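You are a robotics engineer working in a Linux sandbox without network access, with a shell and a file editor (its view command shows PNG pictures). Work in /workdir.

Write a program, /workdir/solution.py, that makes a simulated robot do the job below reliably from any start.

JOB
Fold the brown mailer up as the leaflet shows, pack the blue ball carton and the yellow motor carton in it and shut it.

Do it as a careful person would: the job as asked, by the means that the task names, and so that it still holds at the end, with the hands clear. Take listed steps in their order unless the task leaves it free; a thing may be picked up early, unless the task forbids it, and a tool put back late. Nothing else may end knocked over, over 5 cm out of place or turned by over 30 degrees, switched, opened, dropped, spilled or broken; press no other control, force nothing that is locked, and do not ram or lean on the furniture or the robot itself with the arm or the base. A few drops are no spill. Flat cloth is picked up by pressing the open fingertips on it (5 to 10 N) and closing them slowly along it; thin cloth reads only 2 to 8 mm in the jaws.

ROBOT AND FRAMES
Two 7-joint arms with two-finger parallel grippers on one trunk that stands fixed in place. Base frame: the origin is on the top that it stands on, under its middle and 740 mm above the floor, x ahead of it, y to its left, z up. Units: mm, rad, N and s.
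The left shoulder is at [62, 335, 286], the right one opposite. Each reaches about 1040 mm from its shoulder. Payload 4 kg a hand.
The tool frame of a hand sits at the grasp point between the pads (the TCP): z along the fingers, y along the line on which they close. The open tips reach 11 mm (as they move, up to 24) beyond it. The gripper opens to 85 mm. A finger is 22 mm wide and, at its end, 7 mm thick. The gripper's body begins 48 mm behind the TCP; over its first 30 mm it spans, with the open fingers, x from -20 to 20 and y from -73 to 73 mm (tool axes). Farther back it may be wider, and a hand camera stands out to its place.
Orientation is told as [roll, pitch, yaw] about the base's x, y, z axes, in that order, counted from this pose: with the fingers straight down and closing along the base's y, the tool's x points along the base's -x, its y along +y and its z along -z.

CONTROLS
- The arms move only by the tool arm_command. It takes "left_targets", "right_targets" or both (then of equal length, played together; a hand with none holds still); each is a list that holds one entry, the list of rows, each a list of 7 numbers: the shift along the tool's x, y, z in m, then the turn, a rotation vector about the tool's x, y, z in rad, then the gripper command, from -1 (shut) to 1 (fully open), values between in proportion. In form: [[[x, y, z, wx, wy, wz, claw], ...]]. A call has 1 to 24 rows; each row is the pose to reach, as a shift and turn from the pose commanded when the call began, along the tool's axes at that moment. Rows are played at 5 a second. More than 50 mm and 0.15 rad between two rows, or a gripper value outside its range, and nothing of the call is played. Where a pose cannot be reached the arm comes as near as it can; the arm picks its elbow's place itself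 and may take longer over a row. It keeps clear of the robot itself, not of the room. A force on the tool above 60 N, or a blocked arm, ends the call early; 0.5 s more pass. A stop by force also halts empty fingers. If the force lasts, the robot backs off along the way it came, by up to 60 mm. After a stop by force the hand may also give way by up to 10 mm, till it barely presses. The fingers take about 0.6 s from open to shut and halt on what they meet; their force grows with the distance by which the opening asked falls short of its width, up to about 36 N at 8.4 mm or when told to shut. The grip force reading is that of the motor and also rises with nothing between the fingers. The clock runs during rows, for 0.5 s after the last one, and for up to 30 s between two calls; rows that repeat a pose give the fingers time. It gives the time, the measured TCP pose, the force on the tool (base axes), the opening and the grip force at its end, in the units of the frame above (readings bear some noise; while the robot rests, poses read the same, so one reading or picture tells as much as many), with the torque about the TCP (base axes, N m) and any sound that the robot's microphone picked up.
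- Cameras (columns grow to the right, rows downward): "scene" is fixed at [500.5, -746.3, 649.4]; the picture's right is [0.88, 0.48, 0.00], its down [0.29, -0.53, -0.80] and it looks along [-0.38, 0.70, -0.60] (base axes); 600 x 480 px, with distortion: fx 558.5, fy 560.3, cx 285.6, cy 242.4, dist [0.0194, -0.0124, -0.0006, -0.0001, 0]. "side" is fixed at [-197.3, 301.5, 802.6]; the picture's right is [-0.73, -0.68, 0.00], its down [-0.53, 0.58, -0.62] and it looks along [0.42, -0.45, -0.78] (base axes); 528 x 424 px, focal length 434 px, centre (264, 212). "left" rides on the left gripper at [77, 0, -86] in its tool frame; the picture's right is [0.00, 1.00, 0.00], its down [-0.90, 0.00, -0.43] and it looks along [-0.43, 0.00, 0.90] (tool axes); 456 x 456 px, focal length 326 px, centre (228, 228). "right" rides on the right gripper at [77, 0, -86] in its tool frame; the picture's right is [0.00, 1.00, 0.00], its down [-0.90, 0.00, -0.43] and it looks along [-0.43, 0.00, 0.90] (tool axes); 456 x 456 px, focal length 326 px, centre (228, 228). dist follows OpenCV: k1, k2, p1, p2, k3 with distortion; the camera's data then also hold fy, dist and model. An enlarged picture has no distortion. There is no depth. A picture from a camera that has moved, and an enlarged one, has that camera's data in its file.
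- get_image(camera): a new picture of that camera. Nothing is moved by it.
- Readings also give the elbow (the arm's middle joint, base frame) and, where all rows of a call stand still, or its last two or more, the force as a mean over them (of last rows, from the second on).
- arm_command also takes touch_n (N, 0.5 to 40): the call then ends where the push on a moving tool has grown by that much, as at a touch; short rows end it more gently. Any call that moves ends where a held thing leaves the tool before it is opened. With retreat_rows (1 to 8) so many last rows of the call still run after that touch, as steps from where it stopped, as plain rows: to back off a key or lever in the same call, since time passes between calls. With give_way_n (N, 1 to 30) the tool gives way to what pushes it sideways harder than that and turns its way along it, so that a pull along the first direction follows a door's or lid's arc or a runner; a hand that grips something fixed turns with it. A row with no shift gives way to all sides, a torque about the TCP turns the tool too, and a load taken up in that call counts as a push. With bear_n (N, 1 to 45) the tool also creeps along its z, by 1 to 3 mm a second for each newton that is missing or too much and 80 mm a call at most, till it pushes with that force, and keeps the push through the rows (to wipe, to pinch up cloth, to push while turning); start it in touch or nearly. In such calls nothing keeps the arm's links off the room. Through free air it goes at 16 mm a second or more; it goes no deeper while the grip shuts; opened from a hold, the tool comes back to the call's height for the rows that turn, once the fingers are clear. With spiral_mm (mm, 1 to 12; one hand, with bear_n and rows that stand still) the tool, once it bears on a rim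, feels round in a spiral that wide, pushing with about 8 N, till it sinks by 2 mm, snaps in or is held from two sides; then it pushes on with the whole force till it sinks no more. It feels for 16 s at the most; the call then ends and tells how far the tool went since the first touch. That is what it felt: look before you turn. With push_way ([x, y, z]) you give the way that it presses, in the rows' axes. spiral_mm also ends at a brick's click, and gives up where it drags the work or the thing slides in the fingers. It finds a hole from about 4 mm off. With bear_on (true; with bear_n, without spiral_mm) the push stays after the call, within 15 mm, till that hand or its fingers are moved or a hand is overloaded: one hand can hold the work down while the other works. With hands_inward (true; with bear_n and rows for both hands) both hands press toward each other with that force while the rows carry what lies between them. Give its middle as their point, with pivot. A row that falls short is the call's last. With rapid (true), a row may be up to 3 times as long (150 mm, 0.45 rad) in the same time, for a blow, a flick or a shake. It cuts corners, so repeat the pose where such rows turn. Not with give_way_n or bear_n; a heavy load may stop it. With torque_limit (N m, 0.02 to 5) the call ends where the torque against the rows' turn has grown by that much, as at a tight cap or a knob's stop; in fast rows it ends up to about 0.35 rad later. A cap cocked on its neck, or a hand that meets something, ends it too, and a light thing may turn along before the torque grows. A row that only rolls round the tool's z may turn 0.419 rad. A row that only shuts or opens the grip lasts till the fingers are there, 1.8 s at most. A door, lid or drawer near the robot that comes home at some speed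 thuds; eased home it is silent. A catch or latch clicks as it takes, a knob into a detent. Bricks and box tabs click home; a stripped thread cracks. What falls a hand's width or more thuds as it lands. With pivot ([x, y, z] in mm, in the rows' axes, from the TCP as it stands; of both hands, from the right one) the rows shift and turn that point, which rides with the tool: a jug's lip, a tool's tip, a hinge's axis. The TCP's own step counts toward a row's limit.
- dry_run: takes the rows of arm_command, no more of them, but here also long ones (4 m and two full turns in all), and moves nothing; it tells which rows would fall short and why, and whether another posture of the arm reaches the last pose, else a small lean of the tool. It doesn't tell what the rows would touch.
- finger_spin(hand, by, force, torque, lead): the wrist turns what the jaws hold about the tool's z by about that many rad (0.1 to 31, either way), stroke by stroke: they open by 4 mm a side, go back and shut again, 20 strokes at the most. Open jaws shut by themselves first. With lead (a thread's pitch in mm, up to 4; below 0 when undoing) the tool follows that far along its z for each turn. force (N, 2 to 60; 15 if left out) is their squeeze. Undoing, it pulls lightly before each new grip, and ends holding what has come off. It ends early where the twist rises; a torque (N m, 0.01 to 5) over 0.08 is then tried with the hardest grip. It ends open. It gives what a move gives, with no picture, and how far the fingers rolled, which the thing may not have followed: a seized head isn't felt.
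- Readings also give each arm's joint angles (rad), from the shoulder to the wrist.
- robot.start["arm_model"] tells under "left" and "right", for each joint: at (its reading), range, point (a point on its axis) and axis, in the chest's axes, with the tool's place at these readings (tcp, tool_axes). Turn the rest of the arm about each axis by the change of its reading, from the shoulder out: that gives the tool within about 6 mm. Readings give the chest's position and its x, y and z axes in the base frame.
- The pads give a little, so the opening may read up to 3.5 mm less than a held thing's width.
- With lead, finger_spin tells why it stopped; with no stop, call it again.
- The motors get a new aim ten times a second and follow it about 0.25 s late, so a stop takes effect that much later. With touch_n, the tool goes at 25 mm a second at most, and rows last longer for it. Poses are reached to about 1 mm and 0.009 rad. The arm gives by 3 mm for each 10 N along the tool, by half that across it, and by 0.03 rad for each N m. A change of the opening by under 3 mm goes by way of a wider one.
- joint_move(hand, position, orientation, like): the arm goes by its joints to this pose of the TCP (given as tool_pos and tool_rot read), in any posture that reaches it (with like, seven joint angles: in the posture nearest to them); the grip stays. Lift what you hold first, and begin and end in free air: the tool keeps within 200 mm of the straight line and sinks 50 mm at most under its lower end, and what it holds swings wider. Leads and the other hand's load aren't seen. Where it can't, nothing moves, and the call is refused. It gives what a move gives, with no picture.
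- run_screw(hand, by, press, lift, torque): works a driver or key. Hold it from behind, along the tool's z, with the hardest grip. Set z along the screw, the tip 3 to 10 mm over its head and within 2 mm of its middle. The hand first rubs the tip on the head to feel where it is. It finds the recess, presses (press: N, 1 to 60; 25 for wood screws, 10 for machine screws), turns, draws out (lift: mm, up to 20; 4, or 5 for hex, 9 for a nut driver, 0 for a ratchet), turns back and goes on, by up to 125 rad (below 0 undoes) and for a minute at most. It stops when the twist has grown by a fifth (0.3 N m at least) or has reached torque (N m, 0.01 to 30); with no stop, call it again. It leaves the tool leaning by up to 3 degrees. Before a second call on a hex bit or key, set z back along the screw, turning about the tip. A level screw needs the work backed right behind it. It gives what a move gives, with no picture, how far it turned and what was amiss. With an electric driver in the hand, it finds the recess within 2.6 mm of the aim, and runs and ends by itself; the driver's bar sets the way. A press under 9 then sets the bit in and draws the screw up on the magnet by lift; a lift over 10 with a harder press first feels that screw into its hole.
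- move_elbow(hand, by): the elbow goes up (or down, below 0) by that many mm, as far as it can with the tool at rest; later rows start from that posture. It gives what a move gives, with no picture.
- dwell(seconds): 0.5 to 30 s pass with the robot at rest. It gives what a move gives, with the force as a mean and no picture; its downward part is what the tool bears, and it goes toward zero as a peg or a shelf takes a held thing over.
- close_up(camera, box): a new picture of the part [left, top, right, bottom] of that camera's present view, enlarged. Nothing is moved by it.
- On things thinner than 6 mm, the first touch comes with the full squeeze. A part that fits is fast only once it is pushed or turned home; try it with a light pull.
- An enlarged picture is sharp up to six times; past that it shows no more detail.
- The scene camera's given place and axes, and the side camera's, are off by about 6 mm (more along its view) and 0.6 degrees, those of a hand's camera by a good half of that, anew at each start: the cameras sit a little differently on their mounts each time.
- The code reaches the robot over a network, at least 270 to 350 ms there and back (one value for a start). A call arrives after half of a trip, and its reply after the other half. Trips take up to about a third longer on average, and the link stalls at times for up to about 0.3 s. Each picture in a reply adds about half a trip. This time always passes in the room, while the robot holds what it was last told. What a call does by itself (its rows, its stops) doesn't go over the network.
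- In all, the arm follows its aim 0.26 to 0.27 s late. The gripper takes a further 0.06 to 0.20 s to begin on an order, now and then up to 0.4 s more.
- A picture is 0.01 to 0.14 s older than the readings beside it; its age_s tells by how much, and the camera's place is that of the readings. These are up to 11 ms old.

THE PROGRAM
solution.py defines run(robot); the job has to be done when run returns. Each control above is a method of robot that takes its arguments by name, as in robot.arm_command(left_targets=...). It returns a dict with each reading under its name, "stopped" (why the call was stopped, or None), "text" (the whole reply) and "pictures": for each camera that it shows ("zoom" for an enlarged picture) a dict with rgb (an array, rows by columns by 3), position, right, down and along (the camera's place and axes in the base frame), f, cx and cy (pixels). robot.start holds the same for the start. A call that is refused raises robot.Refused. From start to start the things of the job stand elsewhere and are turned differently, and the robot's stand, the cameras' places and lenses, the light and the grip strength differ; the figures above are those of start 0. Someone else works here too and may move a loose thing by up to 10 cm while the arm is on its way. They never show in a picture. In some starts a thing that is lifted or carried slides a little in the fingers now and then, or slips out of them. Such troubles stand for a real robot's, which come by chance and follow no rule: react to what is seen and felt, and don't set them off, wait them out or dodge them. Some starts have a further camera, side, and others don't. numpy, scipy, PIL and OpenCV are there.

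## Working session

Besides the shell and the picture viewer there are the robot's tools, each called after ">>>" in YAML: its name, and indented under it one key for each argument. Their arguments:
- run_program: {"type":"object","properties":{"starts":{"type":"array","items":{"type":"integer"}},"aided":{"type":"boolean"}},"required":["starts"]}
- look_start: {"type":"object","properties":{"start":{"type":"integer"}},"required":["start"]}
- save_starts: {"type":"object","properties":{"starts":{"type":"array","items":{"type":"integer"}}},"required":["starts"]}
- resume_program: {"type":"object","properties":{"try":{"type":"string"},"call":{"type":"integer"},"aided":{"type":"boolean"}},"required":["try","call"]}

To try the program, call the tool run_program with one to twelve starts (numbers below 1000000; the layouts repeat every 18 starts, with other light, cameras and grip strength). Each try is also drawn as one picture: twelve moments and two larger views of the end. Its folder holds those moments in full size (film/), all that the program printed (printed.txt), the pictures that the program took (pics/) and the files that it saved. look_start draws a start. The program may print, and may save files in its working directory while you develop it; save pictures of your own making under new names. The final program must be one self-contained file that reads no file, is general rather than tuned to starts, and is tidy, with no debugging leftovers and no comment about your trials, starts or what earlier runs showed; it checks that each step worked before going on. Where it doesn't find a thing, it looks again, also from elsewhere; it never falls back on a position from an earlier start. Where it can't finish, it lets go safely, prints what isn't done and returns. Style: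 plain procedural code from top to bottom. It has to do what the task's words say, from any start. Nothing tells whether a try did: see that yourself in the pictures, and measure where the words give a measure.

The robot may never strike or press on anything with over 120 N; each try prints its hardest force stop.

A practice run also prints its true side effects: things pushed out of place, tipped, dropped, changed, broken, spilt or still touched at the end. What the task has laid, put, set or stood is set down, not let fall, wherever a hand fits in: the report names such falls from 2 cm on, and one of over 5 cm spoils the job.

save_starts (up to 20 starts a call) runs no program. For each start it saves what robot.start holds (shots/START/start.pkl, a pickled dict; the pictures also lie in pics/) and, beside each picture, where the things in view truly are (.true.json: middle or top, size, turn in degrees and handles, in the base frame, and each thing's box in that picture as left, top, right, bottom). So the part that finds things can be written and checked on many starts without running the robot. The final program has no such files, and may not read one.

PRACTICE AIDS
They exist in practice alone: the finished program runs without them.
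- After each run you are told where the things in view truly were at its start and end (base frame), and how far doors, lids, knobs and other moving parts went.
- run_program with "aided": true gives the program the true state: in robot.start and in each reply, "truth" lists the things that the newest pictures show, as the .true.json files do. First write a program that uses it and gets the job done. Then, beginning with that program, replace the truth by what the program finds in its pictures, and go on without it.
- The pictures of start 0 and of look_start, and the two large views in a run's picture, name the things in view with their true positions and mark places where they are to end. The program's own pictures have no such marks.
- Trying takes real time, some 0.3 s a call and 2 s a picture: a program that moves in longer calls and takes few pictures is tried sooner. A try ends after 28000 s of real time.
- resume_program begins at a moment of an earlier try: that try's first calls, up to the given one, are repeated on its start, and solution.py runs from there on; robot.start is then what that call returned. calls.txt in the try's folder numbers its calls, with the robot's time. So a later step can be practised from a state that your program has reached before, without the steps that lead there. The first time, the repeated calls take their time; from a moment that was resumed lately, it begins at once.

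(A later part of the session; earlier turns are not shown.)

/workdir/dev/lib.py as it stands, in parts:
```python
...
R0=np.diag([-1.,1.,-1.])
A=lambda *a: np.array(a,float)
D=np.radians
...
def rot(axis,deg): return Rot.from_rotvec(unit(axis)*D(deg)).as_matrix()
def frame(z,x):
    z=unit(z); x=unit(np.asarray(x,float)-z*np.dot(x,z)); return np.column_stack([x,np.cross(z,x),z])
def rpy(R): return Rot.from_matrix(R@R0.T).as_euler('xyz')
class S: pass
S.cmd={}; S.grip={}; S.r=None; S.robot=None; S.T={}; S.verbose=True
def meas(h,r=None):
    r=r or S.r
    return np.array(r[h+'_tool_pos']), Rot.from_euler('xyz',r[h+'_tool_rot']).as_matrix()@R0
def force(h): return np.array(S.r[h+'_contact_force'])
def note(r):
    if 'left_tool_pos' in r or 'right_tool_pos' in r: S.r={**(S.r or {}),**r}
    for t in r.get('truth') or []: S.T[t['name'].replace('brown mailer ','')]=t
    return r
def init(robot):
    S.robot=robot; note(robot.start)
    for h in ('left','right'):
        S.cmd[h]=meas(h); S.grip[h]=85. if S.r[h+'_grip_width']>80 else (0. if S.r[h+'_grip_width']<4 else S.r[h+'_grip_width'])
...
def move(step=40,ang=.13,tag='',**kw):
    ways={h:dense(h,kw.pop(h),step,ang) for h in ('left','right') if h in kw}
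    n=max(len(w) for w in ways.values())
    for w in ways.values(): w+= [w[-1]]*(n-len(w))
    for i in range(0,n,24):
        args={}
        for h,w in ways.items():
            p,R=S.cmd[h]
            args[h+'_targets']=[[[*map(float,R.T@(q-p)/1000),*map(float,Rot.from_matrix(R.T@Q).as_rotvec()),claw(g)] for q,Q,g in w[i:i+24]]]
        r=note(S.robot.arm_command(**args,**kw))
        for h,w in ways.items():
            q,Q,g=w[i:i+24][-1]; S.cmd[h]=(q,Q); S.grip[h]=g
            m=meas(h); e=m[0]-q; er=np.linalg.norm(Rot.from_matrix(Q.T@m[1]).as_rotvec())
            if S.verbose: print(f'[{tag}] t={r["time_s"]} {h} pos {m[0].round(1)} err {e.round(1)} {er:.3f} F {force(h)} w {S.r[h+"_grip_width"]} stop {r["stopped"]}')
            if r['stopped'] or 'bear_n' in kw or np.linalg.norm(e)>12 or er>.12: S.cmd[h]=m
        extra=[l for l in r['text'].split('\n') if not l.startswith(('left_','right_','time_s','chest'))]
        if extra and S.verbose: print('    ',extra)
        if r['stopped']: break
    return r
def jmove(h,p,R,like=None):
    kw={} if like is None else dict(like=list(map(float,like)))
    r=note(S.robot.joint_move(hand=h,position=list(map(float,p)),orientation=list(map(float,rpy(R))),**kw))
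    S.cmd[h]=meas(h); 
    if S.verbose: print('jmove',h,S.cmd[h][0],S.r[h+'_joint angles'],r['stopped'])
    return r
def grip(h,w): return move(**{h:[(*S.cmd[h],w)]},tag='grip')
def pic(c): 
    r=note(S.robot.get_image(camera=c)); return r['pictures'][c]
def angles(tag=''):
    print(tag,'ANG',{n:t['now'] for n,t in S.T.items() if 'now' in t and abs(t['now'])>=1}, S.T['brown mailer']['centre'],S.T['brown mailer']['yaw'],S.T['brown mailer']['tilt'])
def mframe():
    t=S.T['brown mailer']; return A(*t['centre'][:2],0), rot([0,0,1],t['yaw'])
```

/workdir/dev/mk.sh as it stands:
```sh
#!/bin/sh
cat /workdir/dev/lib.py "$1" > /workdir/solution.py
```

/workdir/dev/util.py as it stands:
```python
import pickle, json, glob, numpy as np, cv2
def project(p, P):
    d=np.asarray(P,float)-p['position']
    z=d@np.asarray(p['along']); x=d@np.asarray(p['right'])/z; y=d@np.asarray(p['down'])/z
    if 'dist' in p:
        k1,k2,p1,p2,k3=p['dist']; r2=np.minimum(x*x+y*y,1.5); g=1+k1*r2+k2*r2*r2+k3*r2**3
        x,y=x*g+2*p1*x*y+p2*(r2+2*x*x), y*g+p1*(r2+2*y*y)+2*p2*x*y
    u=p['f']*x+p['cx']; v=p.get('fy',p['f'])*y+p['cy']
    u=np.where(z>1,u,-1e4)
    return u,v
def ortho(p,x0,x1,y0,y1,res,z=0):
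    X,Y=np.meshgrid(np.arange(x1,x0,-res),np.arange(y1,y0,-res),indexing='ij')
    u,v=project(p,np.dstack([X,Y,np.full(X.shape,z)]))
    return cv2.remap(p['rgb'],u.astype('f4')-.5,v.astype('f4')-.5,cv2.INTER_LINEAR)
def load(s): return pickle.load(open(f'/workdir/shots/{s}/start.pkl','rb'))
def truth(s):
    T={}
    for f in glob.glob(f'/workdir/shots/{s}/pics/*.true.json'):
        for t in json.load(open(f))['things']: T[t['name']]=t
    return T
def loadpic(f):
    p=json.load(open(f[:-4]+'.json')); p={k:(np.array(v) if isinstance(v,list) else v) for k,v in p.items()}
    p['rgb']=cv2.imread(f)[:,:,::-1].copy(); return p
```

```bash
cd /workdir; cut -c1-400 runs/003_start1/printed.txt | head -60; ls runs/003_start1/pics; python3 -c "
import cv2,glob,numpy as np
fs=sorted(glob.glob('runs/003_start1/pics/*zoom*.png'))
ims=[cv2.resize(cv2.imread(f),(600,600)) for f in fs]
cv2.imwrite('/tmp/a.png',np.vstack([np.hstack(ims[:2]),np.hstack(ims[2:])]))
"
```

```text
[look] t=1.7 right pos [ 223.  -104.5  268.7] err [ 0.5 -0.5 -0.5] 0.003 F [ 1.1 -0.9 -0.3] w 85.0 stop None
     ["right joints allow a turn about the tool's z of: [5.76, -0.524]"]
time_s: 1.7
left_tool_pos: [466.7, 433.9, 303.0]
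left_tool_rot: [0.0, 0.0, 0.0]
left_contact_force: [0.3, 0.5, 0.3]
left_ft_torque: [-0.01, -0.03, -0.02]
left_grip_width: 85.1
left_grasp_force: 0.0
left_joint angles: [0.511, 0.412, 1.122, 1.571, -0.375, 1.396, -2.496]
left_elbow: [216.8, 253.9, 669.0]
right_tool_pos: [223.0, -104.5, 268.7]
right_tool_rot: [0.0, 0.443, 0.002]
right_contact_force: [1.1, -0.9, -0.3]
right_ft_torque: [-0.03, 0.02, 0.01]
right_grip_width: 85.0
right_grasp_force: 0.2
right_joint angles: [0.471, 0.237, -0.218, 1.827, -0.229, 1.435, 2.522]
right_elbow: [150.2, -293.0, 693.4]
right joints allow a turn about the tool's z of: [5.76, -0.524]
chest position: [0.1, -0.1, 285.8]
chest axes: [[1.0, 0.0, 0.0], [0.0, 1.0, 0.0], [0.0, 0.0, 1.0]]
dict_keys(['stopped', 'text', 'time_s', 'left_tool_pos', 'left_tool_rot', 'left_contact_force', 'left_ft_torque', 'left_grip_width', 'left_grasp_force', 'left_joint angles', 'left_elbow', 'right_tool_pos', 'right_tool_rot', 'right_contact_force', 'right_ft_torque', 'right_grip_width', 'right_grasp_force', 'right_joint angles', 'right_elbow', "right joints allow a turn about the tool's z of", 'ches
{"brown mailer": {"name": "brown mailer", "centre": [246.0, -104.0, 2.0], "size": [186.0, 108.0, 3.0], "yaw": 81.0, "tilt": 0, "foot_top_z": [0.0, 3.0]}, "blue ball carton": {"name": "blue ball carton", "centre": [267.0, 330.0, 13.0], "size": [72.0, 44.0, 17.0], "yaw": 109.0, "tilt": 0, "foot_top_z": [4.0, 21.0]}, "inside": {"name": "brown mailer inside", "top": [242.0, -104.0, 3.0], "size": [142.
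[a] t=6.9 left pos [298.6 150.7  99.6] err [-1.4  0.7 -0.4] 0.005 F [0.2 0.  0.3] w 0.1 stop None
[a] t=6.9 right pos [ 329.9 -251.5  200.2] err [-0.1 -1.5  0.2] 0.002 F [ 0.4 -0.1  0.4] w 0.0 stop None
     ["left joints allow a turn about the tool's z of: [6.283, -0.698]", "right joints allow a turn about the tool's z of: [5.934, -0.175]"]
[a] t=8.2 left pos [299.9 170.3  34.1] err [-0.1  0.3 -0.9] 0.003 F [ 0.5  0.5 -0.1] w 0.1 stop None
     ["left joints allow a turn about the tool's z of: [6.283, -0.698]"]
[table] t=10.4 left pos [299.7 170.3  24. ] err [-0.3  0.3  9. ] 0.003 F [ 0.7 -0.3  0.3] w 0.1 stop stopped in row 7 (left hand): the force on the tool changed by as much as was asked; the commanded pose now lies on the row's line, as far along as the tool got
     ["left joints allow a turn about the tool's z of: [6.283, -0.698]", "stopped in row 7 (left hand): the force on the tool changed by as much as was asked; the commanded pose now lies on the row's line, as far along as the tool got"]
time_s: 10.4
left_tool_pos: [299.7, 170.3, 24.0]
left_tool_rot: [-0.002, -0.002, -0.002]
left_contact_force: [0.7, -0.3, 0.3]
left_ft_torque: [0.03, 0.0, -0.01]
left_grip_width: 0.1
left_grasp_force: 21.6
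left_joint angles: [1.246, 0.744, 0.942, 2.402, -1.22, 0.623, -2.447]
left_elbow: [158.3, 58.2, 595.0]
right_tool_pos: [329.9, -251.5, 200.2]
right_tool_rot: [0.0, 0.002, 0.0]
right_contact_force: [0.5, 0.3, -0.4]
right_ft_torque: [0.0, 0.03, -0.02]
right_grip_width: 0.0
right_grasp_force: 22.2
right_joint angles: [0.218, 0.087, -0.065, 2.155, 0.005, 0.902, 2.855]
right_elbow: [97.1, -324.8, 706.1]
left joints allow a turn about the tool's z of: [6.283, -0.698]
chest position: [0.1, -0.1, 285.8]
chest axes: [[1.0, 0.0, 0.0], [0.0, 1.0, 0.0], [0.0, 0.0, 1.0]]
stopped in row 7 (left hand): the force on the tool changed by as much as was asked; the commanded pose now lies on the row's line, as far along as the tool got
[up] t=11.6 left pos [298.6 169.6  33.7] err [-1.1 -0.7 -0.3] 0.005 F [0.9 0.  0.4] w 0.1 stop None
     ["left joints allow a turn about the tool's z of: [6.283, -0.698]"]
[a] t=14.0 left pos [271.7   4.1  99.1] err [ 21.7 104.1  64.1] 0.006 F [ 0.   0.8 -0.3] w 0.1 stop None
     ["left hand out of reach, approached as far as the arm can: row 7 (row 7: the arm would meet the robot's body; short by 32.0 mm and 0.0 rad)", "left joints allow a turn about the tool's z of: [6.283, 0.0]"]
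[card] t=15.4 left pos [271.8   1.9  97.7] err [ 7.8 34.5 28.3] 0.002 F [ 0.2  0.8 -0.1] w 0.1 stop None
     ["left hand out of reach, approached as far as the arm can: row 3 (row 3: the arm would meet the robot's body; short by 4.0 mm and 0.0 rad)", "left joints allow a turn about the tool's z of: [6.283, 0.0]"]
[card] t=16.4 left pos [271.8   1.8  97.7] err [15.4 71.2 58. ] 0.003 F [-0.4  0.1 -0.4] w 0.1 stop None
     ["left hand out of reach, approached as far as the arm can: row 1 (row 1: the arm would meet the robot's body; short by 47.0 mm and 0.0 rad)", "left joints allow a turn about the tool's z of: [6.283, 0.0]"]
000_left.json
000_left.png
000_right.json
000_right.png
000_scene.json
000_scene.png
000_side.json
000_side.png
002_right.json
002_right.png
003_zoom.json
003_zoom.png
004_zoom.json
004_zoom.png
005_zoom.json
005_zoom.png
006_zoom.json
006_zoom.png
```

View /workdir/runs/003_start1/film.png

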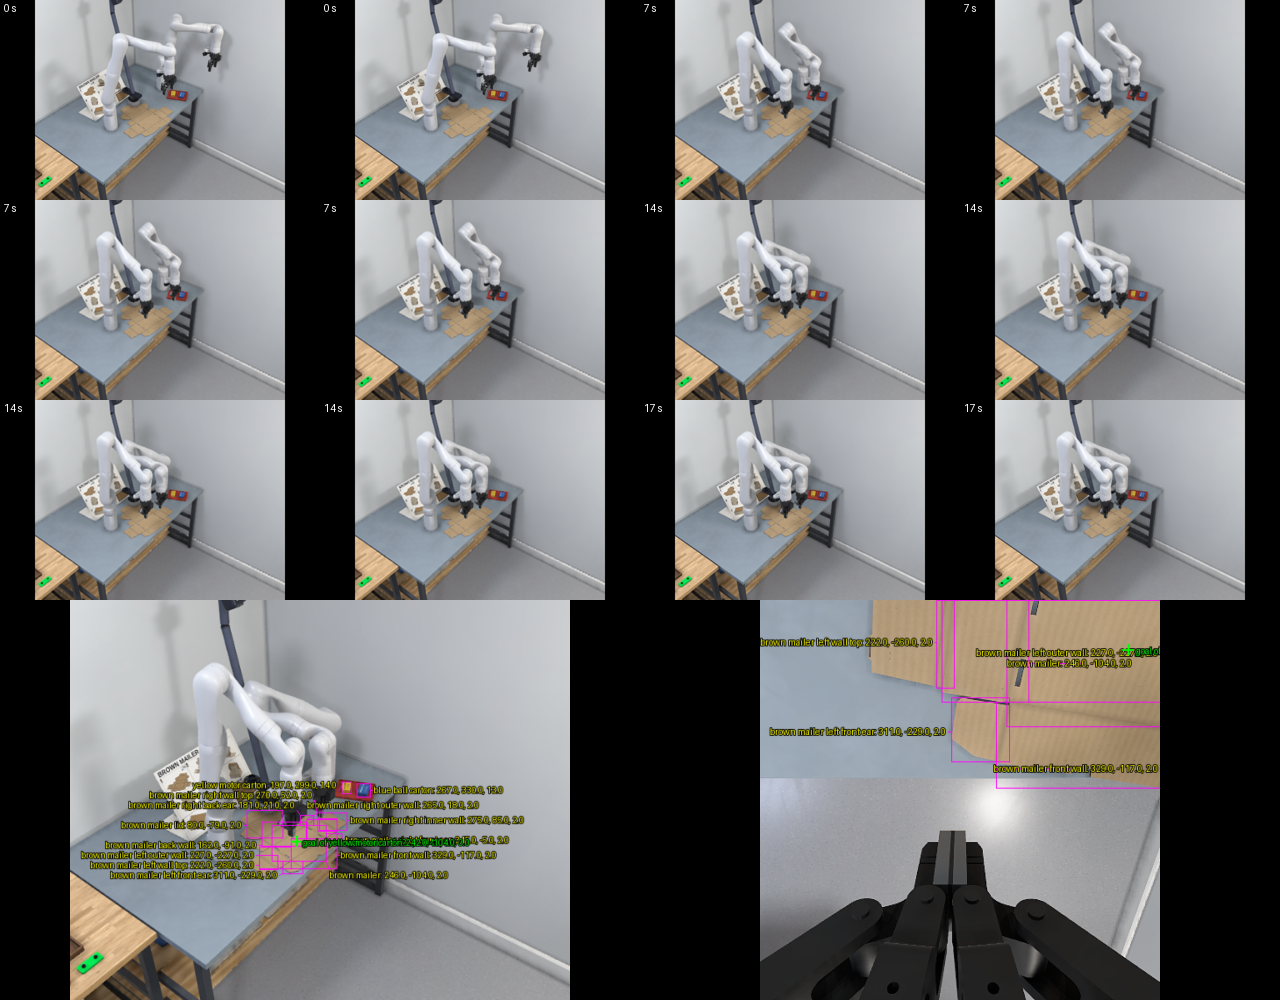

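```bash
cd /workdir/dev; python3 - <<'E'
from util import *
c=np.array([246,-104,0.]);a=np.radians(81)
U=np.array([np.cos(a),np.sin(a),0]);V=np.array([-np.sin(a),np.cos(a),0])
res=.3
uu,vv=np.meshgrid(np.arange(-240,240,res),np.arange(290,-130,-res))
P=c+uu[...,None]*U+vv[...,None]*V+[0,0,3]
out=None
for f in ['002_right','003_zoom','004_zoom','005_zoom','006_zoom']:
    p=loadpic(f'../runs/003_start1/pics/{f}.png')
    u,v=project(p,P)
    im=cv2.remap(p['rgb'],u.astype('f4')-.5,v.astype('f4')-.5,cv2.INTER_CUBIC)
    h,w=p['rgb'].shape[:2]
    ok=(u>3)&(v>3)&(u<w-3)&(v<h-3)
    out=im if out is None else np.where(ok[...,None],im,out)
out=out.copy()
for x in range(-240,241,20):
    for y in range(-120,291,20):
        cv2.circle(out,(int((x+240)/res),int((290-y)/res)),3 if x%100==0 and y%100==0 else 1,(255,0,0),-1)
cv2.imwrite('/tmp/a.png',out[:,:,::-1])
E
```

```text
(no output)
```

View /tmp/a.png

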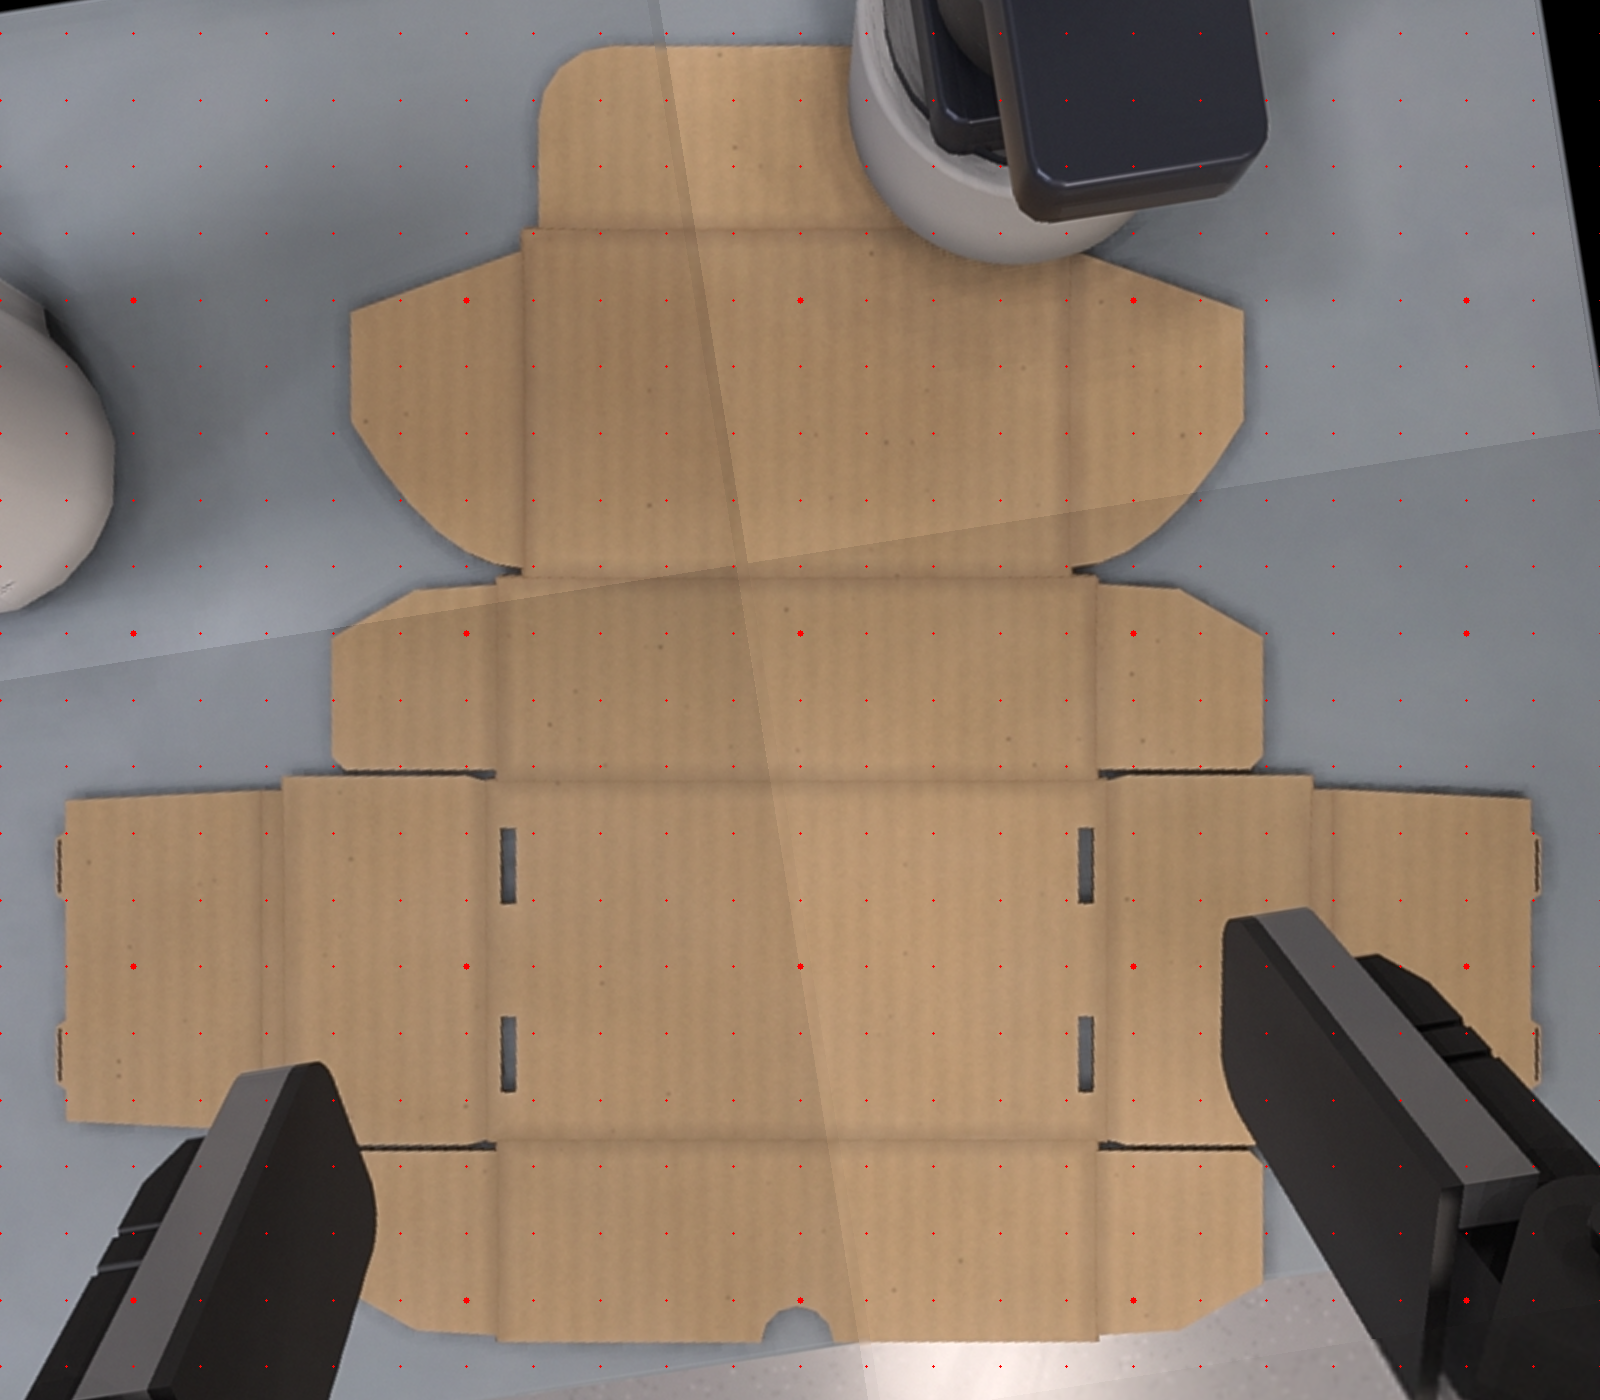

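```bash
cd /workdir; cat >> dev/lib.py <<'E'
def fk(h,q):
    m=S.robot.start['arm_model'][h] if not hasattr(S,'model') else S.model[h]
    R=np.eye(3); t=np.array(S.r['chest position'],float); pts=[]; axs=[]
    for a,p,d in zip(np.array(m['axis']),np.array(m['point']),np.asarray(q)-m['at']):
        pts.append(R@p+t); axs.append(R@a)
        Q=Rot.from_rotvec(a*d).as_matrix(); t=t+R@(p-Q@p); R=R@Q
    return R@m['tcp']+t, R@np.array(m['tool_axes']).T, np.array(pts), np.array(axs)
def ik(h,p,R,swivel=0.):
    m=S.model[h]; lo,hi=np.array(m['range']).T
    sgn=1 if h=='left' else -1
    W=p-R[:,2]*309.5; d=W-A(60,330*sgn,286); az=np.arctan2(d[1],d[0])
    q=A(-az*sgn,.3,swivel,1.8,0,1.,0)
    _,Q,_,ax=fk(h,q); q[6]=np.dot(Rot.from_matrix(R@Q.T).as_rotvec(),ax[6])
    for i in range(100):
        t,Q,pts,ax=fk(h,q)
        e=np.r_[(p-t)/300,Rot.from_matrix(R@Q.T).as_rotvec()]
        J=np.vstack([np.cross(ax,t-pts).T/300,ax.T]); J[:,2]=0
        dq=J.T@np.linalg.solve(J@J.T+1e-3*np.eye(6),e); q=q+dq*min(1,.4/max(1e-9,abs(dq).max()))
        if np.linalg.norm(e)<1e-4: break
    if abs(q[4])>np.pi/2+.3: q[4]-=np.pi*np.sign(q[4]); q[5]*=-1; q[6]+=np.pi*np.dot(1,1)
    q[6]=(q[6]+np.pi)%(2*np.pi)-np.pi
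    return q
def goto(h,p,R,sw=0.):
    q=ik(h,p,R,sw); 
    if S.verbose: print('ik',q.round(2))
    lo,hi=np.array(S.model[h]['range']).T
    return jmove(h,p,R,np.clip(q,lo,hi))
TIP=24.3
def tip(p,R,off=(0,0,TIP)): return np.asarray(p,float)-R@np.asarray(off,float),R
def zoom(c,P,half):
    p=S.cams[c]; d=P-p['position']; z=d@p['along']; u=p['f']*(d@p['right'])/z+p['cx']; v=p['f']*(d@p['down'])/z+p['cy']; k=half*p['f']/z
    H,W=p['rgb'].shape[:2]
    return note(S.robot.close_up(camera=c,box=[int(max(0,u-k)),int(max(0,v-k)),int(min(W,u+k)),int(min(H,v+k))]))
E
sed -i 's/^    S.robot=robot; note(robot.start)/    S.robot=robot; note(robot.start); S.model=robot.start.get("arm_model"); S.cams=robot.start["pictures"]/' dev/lib.py
sed -i "s/if not l.startswith(('left_','right_','time_s','chest'))\]/if not l.startswith(('left_','right_','time_s','chest','left joints','right joints','stopped in'))]/; s/stop {r\[\"stopped\"\]}/stop {(r[\"stopped\"] or \"\")[:70]}/" dev/lib.py
cat > dev/e2.py <<'E'
def run(robot):
    init(robot)
    c,M=mframe(); U,V,Z=M.T
    W=lambda u,v,z: c+M@A(u,v,z)
    move(left=[(*S.cmd['left'],0)],right=[(A(380,-300,300),R0,0)])
    RL=rot(V,20)@frame(-Z,U)     # holder leans toward +u, camera on the +u side
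    goto('left',*tip(W(60,-30,100),RL))
    move(left=[tip(W(60,-30,12),RL)])
    move(left=[tip(W(60,-30,0),RL)],touch_n=2,step=2,tag='card')
    move(left=[S.cmd['left']]*2,bear_n=20,bear_on=True,push_way=list(RL.T@-Z),tag='bear')
    RR=frame(-Z,-U)
    goto('right',*tip(W(-60,-128,80),RR))
    move(right=[tip(W(-60,-128,8),RR)])
    move(right=[tip(W(-60,-128,1.0),RR)],step=3,tag='low')
    move(right=[tip(W(-60,-118,1.0),RR)],touch_n=4,step=1,tag='edge')
    p0=S.cmd['right'][0]; print('tip',M.T@(p0-c))
    zoom('scene',W(0,-50,30),200); angles()
    L=60.5
    arc=lambda th,dl: (p0+V*(L-(L-dl)*np.cos(D(th)))+Z*(L-dl)*np.sin(D(th)),RR)
    for th,dl in((5,1),(10,1),(20,1.5),(30,2),(45,4),(60,8),(75,12),(90,14)):
        move(right=[arc(th,dl)],step=3,tag=f'arc{th}'); angles('nopic')
        zoom('scene',W(0,-50,30),200); angles()
    move(right=[(S.cmd['right'][0]-V*60,RR)],step=6,tag='rel')
    zoom('scene',W(0,-50,30),200); angles()
    note(robot.dwell(seconds=10)); zoom('scene',W(0,-50,30),200); angles()
    move(right=[(S.cmd['right'][0]+V*85-Z*10,RR)],step=6,tag='over')
    zoom('scene',W(0,-50,30),200); angles()
    move(right=[(S.cmd['right'][0]-V*85,RR)],step=6,tag='rel')
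    zoom('scene',W(0,-50,30),200); angles()
E
dev/mk.sh dev/e2.py
```

```text
(no output)
```

>>> run_program:
  starts: [1]
  aided: true

```text
start 1: the program ran to its end; ended at 73 s after 34 calls; force stops 0; side effects: spares mailer is still touched; picture: runs/004_start1/film.png
truly, at the start (base frame, mm): brown mailer middle [246.0, -104.0, 2.0], turned 81.0 degrees; blue ball carton middle [267.0, 330.0, 13.0], turned 109.0 degrees; brown mailer inside top [242.0, -104.0, 3.0], turned 81.0 degrees; yellow motor carton middle [197.0, 299.0, 14.0], turned 119.0 degrees; brown mailer right front ear middle [345.0, -5.0, 2.0], turned to -0.0 degrees (shut 90.0, open 0.0); brown mailer front wall middle [329.0, -117.0, 2.0], turned to -0.0 degrees (shut 90.0, open 0.0); brown mailer right outer wall middle [265.0, 18.0, 2.0], turned to 0.0 degrees (shut 90.0, open 0.0); brown mailer right wall top middle [270.0, 52.0, 2.0], turned to -0.0 degrees (shut 90.0, open 0.0); brown mailer right inner wall middle [275.0, 85.0, 2.0], turned to -0.0 degrees (shut 90.0, open 0.0); brown mailer left front ear middle [311.0, -229.0, 2.0], turned to -0.0 degrees (shut 90.0, open 0.0); brown mailer right back ear middle [181.0, 21.0, 2.0], turned to 0.0 degrees (shut 90.0, open 0.0); brown mailer back wall middle [162.0, -91.0, 2.0], turned to -0.0 degrees (shut 90.0, open 0.0); brown mailer left outer wall middle [227.0, -227.0, 2.0], turned to 0.0 degrees (shut 90.0, open 0.0); order tray middle [232.0, 315.0, 5.0], turned 114.0 degrees; brown mailer left wall top middle [222.0, -260.0, 2.0], turned to -0.0 degrees (shut 90.0, open 0.0); brown mailer left back ear middle [146.0, -204.0, 2.0], turned to 0.0 degrees (shut 90.0, open 0.0)
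truly, at the end (base frame, mm): brown mailer middle [246.0, -105.0, 2.0], turned 81.0 degrees; blue ball carton middle [267.0, 330.0, 13.0], turned 109.0 degrees; brown mailer inside top [242.0, -105.0, 3.0], turned 81.0 degrees; yellow motor carton middle [197.0, 299.0, 14.0], turned 119.0 degrees; brown mailer right outer wall middle [265.0, 17.0, 2.0], turned to 0.1 degrees (shut 90.0, open 0.0); brown mailer right front ear middle [346.0, -6.0, 2.0], turned to 0.0 degrees (shut 90.0, open 0.0); brown mailer left front ear middle [310.0, -230.0, 2.0], turned to -0.0 degrees (shut 90.0, open 0.0); brown mailer front wall middle [329.0, -118.0, 2.0], turned to 0.0 degrees (shut 90.0, open 0.0); brown mailer right wall top middle [270.0, 51.0, 2.0], turned to -0.0 degrees (shut 90.0, open 0.0); brown mailer right back ear middle [181.0, 20.0, 2.0], turned to 0.0 degrees (shut 90.0, open 0.0); brown mailer right inner wall middle [276.0, 84.0, 2.0], turned to -0.0 degrees (shut 90.0, open 0.0); brown mailer back wall middle [162.0, -92.0, 2.0], turned to -0.0 degrees (shut 90.0, open 0.0); brown mailer left outer wall middle [227.0, -228.0, 2.0], turned to -0.0 degrees (shut 90.0, open 0.0); brown mailer left wall top middle [221.0, -261.0, 2.0], turned to -0.0 degrees (shut 90.0, open 0.0); brown mailer left inner wall middle [216.0, -294.0, 2.0], turned to -0.0 degrees (shut 90.0, open 0.0); brown mailer right lid wing middle [96.0, 24.0, 2.0], turned to 0.0 degrees (shut 90.0, open 0.0)
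truly, parts that move: brown mailer right front ear turns from 90 (shut) to 0 (open) degrees: -0 at the start, -0 to -0 on the way, 0 at the end; brown mailer front wall turns from 90 (shut) to 0 (open) degrees: -0 at the start, -0 to -0 on the way, 0 at the end; brown mailer right outer wall turns from 90 (shut) to 0 (open) degrees: 0 at the start, 0 to 0.1 on the way, 0.1 at the end; brown mailer right wall top turns from 90 (shut) to 0 (open) degrees: -0 at the start, -0 to -0 on the way, -0 at the end; brown mailer right inner wall turns from 90 (shut) to 0 (open) degrees: -0 at the start, -0 to -0 on the way, -0 at the end; brown mailer left front ear turns from 90 (shut) to 0 (open) degrees: -0 at the start, -0 to -0 on the way, -0 at the end; brown mailer right back ear turns from 90 (shut) to 0 (open) degrees: 0 at the start, 0 to 0 on the way, 0 at the end; brown mailer back wall turns from 90 (shut) to 0 (open) degrees: -0 at the start, -0 to -0 on the way, -0 at the end
5  0.39  0.    2.16  0.    0.59 -2.18]
jmove right [ 363.3 -183.2  104.6] [0.492, 0.391, 0.056, 2.157, -0.037, 0.593, -2.136] None
[] t=27.7 right pos [ 363.2 -183.7   32.8] err [ 0.2 -0.4  0.5] 0.002 F [ 0.8 -0.1  0.5] w 0.1 stop 
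[low] t=29.2 right pos [ 362.5 -184.2   25.2] err [-0.5 -0.9 -0.1] 0.002 F [ 0.1 -0.4 -0.4] w 0.1 stop 
[edge] t=32.4 right pos [ 354.7 -181.2   26.3] err [1.5 0.5 1. ] 0.001 F [-1.6  0.7  3.4] w 0.1 stop stopped in row 10 (right hand): the force on the tool changed by as mu
tip [ -59.24511354 -119.43846332   26.3       ]
 ANG {} [246.0, -105.0, 2.0] 81.0 0
[arc5] t=34.1 right pos [ 353.1 -182.1   30.5] err [-0.4 -1.1 -1. ] 0.002 F [-0.1 -0.3  0.3] w 0.1 stop 
nopic ANG {} [246.0, -105.0, 2.0] 81.0 0
 ANG {} [246.0, -105.0, 2.0] 81.0 0
[arc10] t=35.8 right pos [ 353.3 -182.2   34.6] err [ 0.5 -1.3 -2. ] 0.001 F [-0.1  0.2  0.2] w 0.1 stop 
nopic ANG {} [246.0, -105.0, 2.0] 81.0 0
 ANG {} [246.0, -105.0, 2.0] 81.0 0
[arc20] t=37.9 right pos [ 349.3 -181.3   45.1] err [-0.4 -0.9 -1.4] 0.002 F [-1.2 -0.8  0.3] w 0.1 stop 
nopic ANG {} [246.0, -105.0, 2.0] 81.0 0
 ANG {} [246.0, -105.0, 2.0] 81.0 0
[arc30] t=40.0 right pos [ 343.9 -179.9   54.1] err [-1.1 -0.2 -1.4] 0.002 F [0.  0.4 0.3] w 0.1 stop 
nopic ANG {} [246.0, -105.0, 2.0] 81.0 0
 ANG {} [246.0, -105.0, 2.0] 81.0 0
[arc45] t=42.5 right pos [ 333.6 -179.5   64.8] err [-0.8 -1.5 -1.5] 0.002 F [ 0.2 -0.2 -1.4] w 0.1 stop 
nopic ANG {} [246.0, -105.0, 2.0] 81.0 0
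 ANG {} [246.0, -105.0, 2.0] 81.0 0
[arc60] t=44.8 right pos [ 320.4 -176.3   71. ] err [-0.5 -0.5 -0.8] 0.002 F [0.6 0.2 0.3] w 0.1 stop 
nopic ANG {} [246.0, -105.0, 2.0] 81.0 0
 ANG {} [246.0, -105.0, 2.0] 81.0 0
[arc75] t=47.1 right pos [ 306.6 -174.5   71.9] err [-0.7 -0.8 -1.2] 0.003 F [0.  0.1 0.3] w 0.1 stop 
nopic ANG {} [246.0, -105.0, 2.0] 81.0 0
 ANG {} [246.0, -105.0, 2.0] 81.0 0
[arc90] t=49.4 right pos [ 294.9 -171.6   70.9] err [-0.   0.1 -1.9] 0.003 F [ 0.  -0.3 -0.2] w 0.1 stop 
nopic ANG {} [246.0, -105.0, 2.0] 81.0 0
 ANG {} [246.0, -105.0, 2.0] 81.0 0
[rel] t=52.7 right pos [ 353.3 -182.8   71.9] err [-0.9 -1.7 -0.9] 0.001 F [-0.3 -0.4  1.2] w 0.1 stop 
 ANG {} [246.0, -105.0, 2.0] 81.0 0
 ANG {} [246.0, -105.0, 2.0] 81.0 0
[over] t=68.4 right pos [ 269.5 -168.7   61.1] err [-0.8 -0.9 -1.7] 0.002 F [0.4 0.  0.4] w 0.1 stop 
 ANG {} [246.0, -105.0, 2.0] 81.0 0
[rel] t=72.7 right pos [ 354.  -182.    61.3] err [-0.2 -0.9 -1.5] 0.001 F [ 0.7 -0.6  0.1] w 0.1 stop 
 ANG {} [246.0, -105.0, 2.0] 81.0 0
```

```bash
cd /workdir; cut -c1-300 runs/004_start1/printed.txt | head -14; cat runs/004_start1/calls.txt | head -14
cat > dev/e3.py <<'E'
def run(robot):
    init(robot)
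    # look at the left gripper with the right camera
    Rc=frame(A(0,1,-np.tan(D(0))),A(0,0,1)); 
    RR=rot([1,0,0],-25.5)@Rc
    print(RR@A(-.43,0,.9))
    cam=A(450,-130,250)
    goto('right',cam-RR@A(77,0,-86),RR)
    for R,g in((frame(A(0,0,-1),A(0,1,0)),0),(frame(A(0,0,-1),A(0,1,0)),85),(frame(A(0,0,-1),A(1,0,0)),0)):
        goto('left',A(450,220,250),R); grip('left',g)
        pic('right'); robot.close_up(camera='right',box=[128,60,328,260]);robot.close_up(camera='right',box=[190,190,266,266])
E
dev/mk.sh dev/e3.py
```

```text
[] t=2.1 left pos [466.7 433.8 302.8] err [ 0.  -0.2 -0.2] 0.002 F [0.3 0.5 0.3] w 0.0 stop 
[] t=2.1 right pos [ 380.1 -299.6  300. ] err [0.1 0.4 0. ] 0.004 F [-0.7 -0.1 -0.7] w 0.1 stop 
ik [ 0.83  0.43  0.    2.08 -0.61  0.48 -1.71]
jmove left [286.4 -41.3 122.5] [0.86, 0.431, 0.037, 2.079, -0.625, 0.494, -1.71] None
[] t=7.4 left pos [284.1 -41.   34.8] err [-2.2  0.2 -0. ] 0.007 F [ 0.3  0.  -0.3] w 0.0 stop 
[card] t=9.2 left pos [286.5 -41.2  29.3] err [0.2 0.  6.5] 0.009 F [0.2 0.2 0.9] w 0.0 stop stopped in row 5 (left hand): the force on the tool changed by as much
[bear] t=10.5 left pos [286.4 -41.2  28.6] err [-0.1  0.  -0.7] 0.005 F [-1.2  6.2 21.1] w 0.0 stop 
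ik [ 0.45  0.39  0.    2.16  0.    0.59 -2.18]
jmove right [ 363.3 -183.2  104.6] [0.492, 0.391, 0.056, 2.157, -0.037, 0.593, -2.136] None
[] t=27.7 right pos [ 363.2 -183.7   32.8] err [ 0.2 -0.4  0.5] 0.002 F [ 0.8 -0.1  0.5] w 0.1 stop 
[low] t=29.2 right pos [ 362.5 -184.2   25.2] err [-0.5 -0.9 -0.1] 0.002 F [ 0.1 -0.4 -0.4] w 0.1 stop 
[edge] t=32.4 right pos [ 354.7 -181.2   26.3] err [1.5 0.5 1. ] 0.001 F [-1.6  0.7  3.4] w 0.1 stop stopped in row 10 (right hand): the force on the tool changed by as mu
tip [ -59.24511354 -119.43846332   26.3       ]
 ANG {} [246.0, -105.0, 2.0] 81.0 0
1 2.1 s arm_command
2 6.0 s joint_move
3 7.4 s arm_command
4 9.2 s arm_command
5 10.5 s arm_command
6 26.5 s joint_move
7 27.7 s arm_command
8 29.2 s arm_command
9 32.4 s arm_command
10 32.7 s close_up
11 34.1 s arm_command
12 34.4 s close_up
13 35.8 s arm_command
14 36.1 s close_up
```

>>> run_program:
  starts: [10]

```text
start 10: the program ran to its end; ended at 27 s after 16 calls; force stops 0; side effects: none; picture: runs/005_start10/film.png
truly, at the start (base frame, mm): brown mailer middle [275.0, 163.0, 2.0], turned 73.0 degrees; blue ball carton middle [192.0, 583.0, 13.0], turned 113.0 degrees; brown mailer inside top [271.0, 164.0, 3.0], turned 73.0 degrees; yellow motor carton middle [125.0, 547.0, 14.0], turned 123.0 degrees; brown mailer left front ear middle [320.0, 30.0, 2.0], turned to -0.0 degrees (shut 90.0, open 0.0); brown mailer front wall middle [355.0, 138.0, 2.0], turned to -0.0 degrees (shut 90.0, open 0.0); brown mailer left outer wall middle [238.0, 45.0, 2.0], turned to 0.0 degrees (shut 90.0, open 0.0); brown mailer left wall top middle [228.0, 12.0, 2.0], turned to -0.0 degrees (shut 90.0, open 0.0); brown mailer left inner wall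 middle [218.0, -19.0, 2.0], turned to -0.0 degrees (shut 90.0, open 0.0); brown mailer right front ear middle [388.0, 247.0, 2.0], turned to -0.0 degrees (shut 90.0, open 0.0); brown mailer left back ear middle [162.0, 79.0, 2.0], turned to 0.0 degrees (shut 90.0, open 0.0); brown mailer back wall middle [194.0, 188.0, 2.0], turned to -0.0 degrees (shut 90.0, open 0.0); brown mailer right outer wall middle [312.0, 281.0, 2.0], turned to 0.0 degrees (shut 90.0, open 0.0); order tray middle [158.0, 565.0, 5.0], turned 118.0 degrees; brown mailer right wall top middle [322.0, 314.0, 2.0], turned to -0.0 degrees (shut 90.0, open 0.0); brown mailer right back ear middle [229.0, 296.0, 2.0], turned to 0.0 degrees (shut 90.0, open 0.0)
truly, at the end (base frame, mm): brown mailer middle [275.0, 163.0, 2.0], turned 73.0 degrees; blue ball carton middle [192.0, 583.0, 13.0], turned 113.0 degrees; brown mailer inside top [271.0, 164.0, 3.0], turned 73.0 degrees; yellow motor carton middle [125.0, 547.0, 14.0], turned 123.0 degrees; brown mailer left front ear middle [320.0, 30.0, 2.0], turned to -0.0 degrees (shut 90.0, open 0.0); brown mailer right front ear middle [388.0, 247.0, 2.0], turned to -0.0 degrees (shut 90.0, open 0.0); brown mailer front wall middle [355.0, 138.0, 2.0], turned to -0.0 degrees (shut 90.0, open 0.0); brown mailer left inner wall middle [218.0, -19.0, 2.0], turned to -0.0 degrees (shut 90.0, open 0.0); brown mailer left wall top middle [228.0, 12.0, 2.0], turned to -0.0 degrees (shut 90.0, open 0.0); brown mailer left outer wall middle [238.0, 45.0, 2.0], turned to 0.0 degrees (shut 90.0, open 0.0); brown mailer right outer wall middle [312.0, 281.0, 2.0], turned to 0.0 degrees (shut 90.0, open 0.0); brown mailer right wall top middle [322.0, 314.0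, 2.0], turned to -0.0 degrees (shut 90.0, open 0.0); brown mailer right inner wall middle [332.0, 346.0, 2.0], turned to -0.0 degrees (shut 90.0, open 0.0); brown mailer right back ear middle [229.0, 296.0, 2.0], turned to 0.0 degrees (shut 90.0, open 0.0); brown mailer back wall middle [194.0, 188.0, 2.0], turned to -0.0 degrees (shut 90.0, open 0.0); brown mailer left back ear middle [162.0, 79.0, 2.0], turned to 0.0 degrees (shut 90.0, open 0.0)
truly, parts that move: brown mailer left front ear turns from 90 (shut) to 0 (open) degrees: -0 at the start, -0 to -0 on the way, -0 at the end; brown mailer front wall turns from 90 (shut) to 0 (open) degrees: -0 at the start, -0 to -0 on the way, -0 at the end; brown mailer left outer wall turns from 90 (shut) to 0 (open) degrees: 0 at the start, 0 to 0 on the way, 0 at the end; brown mailer left wall top turns from 90 (shut) to 0 (open) degrees: -0 at the start, -0 to -0 on the way, -0 at the end; brown mailer left inner wall turns from 90 (shut) to 0 (open) degrees: -0 at the start, -0 to -0 on the way, -0 at the end; brown mailer right front ear turns from 90 (shut) to 0 (open) degrees: -0 at the start, -0 to -0 on the way, -0 at the end; brown mailer left back ear turns from 90 (shut) to 0 (open) degrees: 0 at the start, 0 to 0 on the way, 0 at the end; brown mailer back wall turns from 90 (shut) to 0 (open) degrees: -0 at the start, -0 to -0 on the way, -0 at the end
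[ 0.          0.62720698 -0.77557166]
ik [-0.09  0.8   0.    2.05 -1.35  1.17  2.83]
jmove right [450.  -85.2 143.7] [-0.105, 0.803, -0.019, 2.051, -1.344, 1.159, 2.826] None
ik [ 0.27  0.29  0.    1.71 -0.    1.14 -1.84]
jmove left [450.  219.4 250. ] [0.264, 0.288, -0.014, 1.707, 0.007, 1.147, -1.854] None
[grip] t=12.1 left pos [450.2 219.7 249.9] err [ 0.2  0.3 -0.1] 0.001 F [ 0.3 -1.5  0.4] w 0.0 stop 
ik [ 0.27  0.29  0.    1.71 -0.    1.14 -1.84]
jmove left [450.2 219.7 249.9] [0.264, 0.288, -0.014, 1.707, 0.007, 1.147, -1.854] None
[grip] t=16.5 left pos [450.2 219.7 249.9] err [0. 0. 0.] 0.000 F [ 0.8  0.6 -0.2] w 85.5 stop 
ik [ 0.27  0.29  0.    1.71 -0.    1.14 -0.27]
jmove left [449.8 219.5 250.1] [0.265, 0.288, -0.007, 1.709, 0.0, 1.147, -0.269] None
[grip] t=25.6 left pos [449.9 219.6 250. ] err [ 0.1  0.1 -0.1] 0.002 F [ 0.   0.5 -0.9] w 0.0 stop
```

```bash
cd /workdir; python3 - <<'E'
s=open('dev/lib.py').read()
s=s.replace("class S: pass","class S: pass\n_log=open('log.txt','w'); say=print\ndef print(*a): say(*a,file=_log,flush=True)")
open('dev/lib.py','w').write(s)
E
cat > dev/e3.py <<'E'
def run(robot):
    init(robot)
    Rc=frame(A(0,1,0),A(0,0,1)); 
    RR=rot([1,0,0],25.5)@Rc
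    cam=A(450,-60,240)
    goto('right',cam-RR@A(77,0,-86),RR)
    for R,g in((frame(A(0,0,-1),A(0,1,0)),0),(frame(A(0,0,-1),A(0,1,0)),85),(frame(A(0,0,-1),A(1,0,0)),0)):
        goto('left',A(450,260,250),R); grip('left',g)
        pic('right'); robot.close_up(camera='right',box=[108,20,348,260]);robot.close_up(camera='right',box=[190,176,266,252])
    goto('left',A(450,300,300),R0)
    goto('right',A(330,-80,150),R0); grip('right',0)
    for ax,t in (([1,0,0],0),([1,0,0],10),([1,0,0],20),([1,0,0],30),([1,0,0],45),([1,0,0],-20),([0,1,0],10),([0,1,0],20),([0,1,0],45)):
        R=rot(ax,t)@R0
        P=A(340,-110,0)
        move(right=[tip(P+A(0,0,25),R)]); move(right=[tip(P+A(0,0,-2),R)],touch_n=2,step=2)
        move(right=[S.cmd['right']]*3,bear_n=3,bear_on=True,push_way=list(R.T@A(0,0,-1)))
        p,Q=meas('right'); say(ax,t,p,force('right'),(p+Q[:,2]*24).round(2))
        move(right=[tip(P+A(0,0,25),R)])
E
dev/mk.sh dev/e3.py
```

```text
(no output)
```

>>> run_program:
  starts: [10]

```text
start 10: the program crashed; ended at 0 s after 1 calls; force stops 0; side effects: none; picture: runs/006_start10/film.png
truly, at the start (base frame, mm): brown mailer middle [275.0, 163.0, 2.0], turned 73.0 degrees; blue ball carton middle [192.0, 583.0, 13.0], turned 113.0 degrees; brown mailer inside top [271.0, 164.0, 3.0], turned 73.0 degrees; yellow motor carton middle [125.0, 547.0, 14.0], turned 123.0 degrees; brown mailer left front ear middle [320.0, 30.0, 2.0], turned to -0.0 degrees (shut 90.0, open 0.0); brown mailer front wall middle [355.0, 138.0, 2.0], turned to -0.0 degrees (shut 90.0, open 0.0); brown mailer left outer wall middle [238.0, 45.0, 2.0], turned to 0.0 degrees (shut 90.0, open 0.0); brown mailer left wall top middle [228.0, 12.0, 2.0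], turned to -0.0 degrees (shut 90.0, open 0.0); brown mailer left inner wall middle [218.0, -19.0, 2.0], turned to -0.0 degrees (shut 90.0, open 0.0); brown mailer right front ear middle [388.0, 247.0, 2.0], turned to -0.0 degrees (shut 90.0, open 0.0); brown mailer left back ear middle [162.0, 79.0, 2.0], turned to 0.0 degrees (shut 90.0, open 0.0); brown mailer back wall middle [194.0, 188.0, 2.0], turned to -0.0 degrees (shut 90.0, open 0.0); brown mailer right outer wall middle [312.0, 281.0, 2.0], turned to 0.0 degrees (shut 90.0, open 0.0); order tray middle [158.0, 565.0, 5.0], turned 118.0 degrees; brown mailer right wall top middle [322.0, 314.0, 2.0], turned to -0.0 degrees (shut 90.0, open 0.0); brown mailer right back ear middle [229.0, 296.0, 2.0], turned to 0.0 degrees (shut 90.0, open 0.0)
truly, at the end (base frame, mm): brown mailer middle [275.0, 163.0, 2.0], turned 73.0 degrees; blue ball carton middle [192.0, 583.0, 13.0], turned 113.0 degrees; brown mailer inside top [271.0, 164.0, 3.0], turned 73.0 degrees; yellow motor carton middle [125.0, 547.0, 14.0], turned 123.0 degrees; brown mailer left front ear middle [320.0, 30.0, 2.0], turned to -0.0 degrees (shut 90.0, open 0.0); brown mailer front wall middle [355.0, 138.0, 2.0], turned to -0.0 degrees (shut 90.0, open 0.0); brown mailer left outer wall middle [238.0, 45.0, 2.0], turned to 0.0 degrees (shut 90.0, open 0.0); brown mailer left wall top middle [228.0, 12.0, 2.0], turned to -0.0 degrees (shut 90.0, open 0.0); brown mailer left inner wall middle [218.0, -19.0, 2.0], turned to -0.0 degrees (shut 90.0, open 0.0); brown mailer right front ear middle [388.0, 247.0, 2.0], turned to -0.0 degrees (shut 90.0, open 0.0); brown mailer left back ear middle [162.0, 79.0, 2.0], turned to 0.0 degrees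 (shut 90.0, open 0.0); brown mailer back wall middle [194.0, 188.0, 2.0], turned to -0.0 degrees (shut 90.0, open 0.0); brown mailer right outer wall middle [312.0, 281.0, 2.0], turned to 0.0 degrees (shut 90.0, open 0.0); order tray middle [158.0, 565.0, 5.0], turned 118.0 degrees; brown mailer right wall top middle [322.0, 314.0, 2.0], turned to -0.0 degrees (shut 90.0, open 0.0); brown mailer right back ear middle [229.0, 296.0, 2.0], turned to 0.0 degrees (shut 90.0, open 0.0)
truly, parts that move: brown mailer left front ear turns from 90 (shut) to 0 (open) degrees: -0 at the start, -0 to -0 on the way, -0 at the end; brown mailer front wall turns from 90 (shut) to 0 (open) degrees: -0 at the start, -0 to -0 on the way, -0 at the end; brown mailer left outer wall turns from 90 (shut) to 0 (open) degrees: 0 at the start, 0 to 0 on the way, 0 at the end; brown mailer left wall top turns from 90 (shut) to 0 (open) degrees: -0 at the start, -0 to -0 on the way, -0 at the end; brown mailer left inner wall turns from 90 (shut) to 0 (open) degrees: -0 at the start, -0 to -0 on the way, -0 at the end; brown mailer right front ear turns from 90 (shut) to 0 (open) degrees: -0 at the start, -0 to -0 on the way, -0 at the end; brown mailer left back ear turns from 90 (shut) to 0 (open) degrees: 0 at the start, 0 to 0 on the way, 0 at the end; brown mailer back wall turns from 90 (shut) to 0 (open) degrees: -0 at the start, -0 to -0 on the way, -0 at the end
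Traceback (most recent call last):
  File "solution.py", line 107, in run
    goto('right',cam-RR@A(77,0,-86),RR)
    ~~~~^^^^^^^^^^^^^^^^^^^^^^^^^^^^^^^
  File "solution.py", line 95, in goto
    return jmove(h,p,R,np.clip(q,lo,hi))
  File "solution.py", line 58, in jmove
    r=note(S.robot.joint_move(hand=h,position=list(map(float,p)),orientation=list(map(float,rpy(R))),**kw))
           ~~~~~~~~~~~~~~~~~~^^^^^^^^^^^^^^^^^^^^^^^^^^^^^^^^^^^^^^^^^^^^^^^^^^^^^^^^^^^^^^^^^^^^^^^^^^^^^
Refused: it found no way there; nothing moved
```

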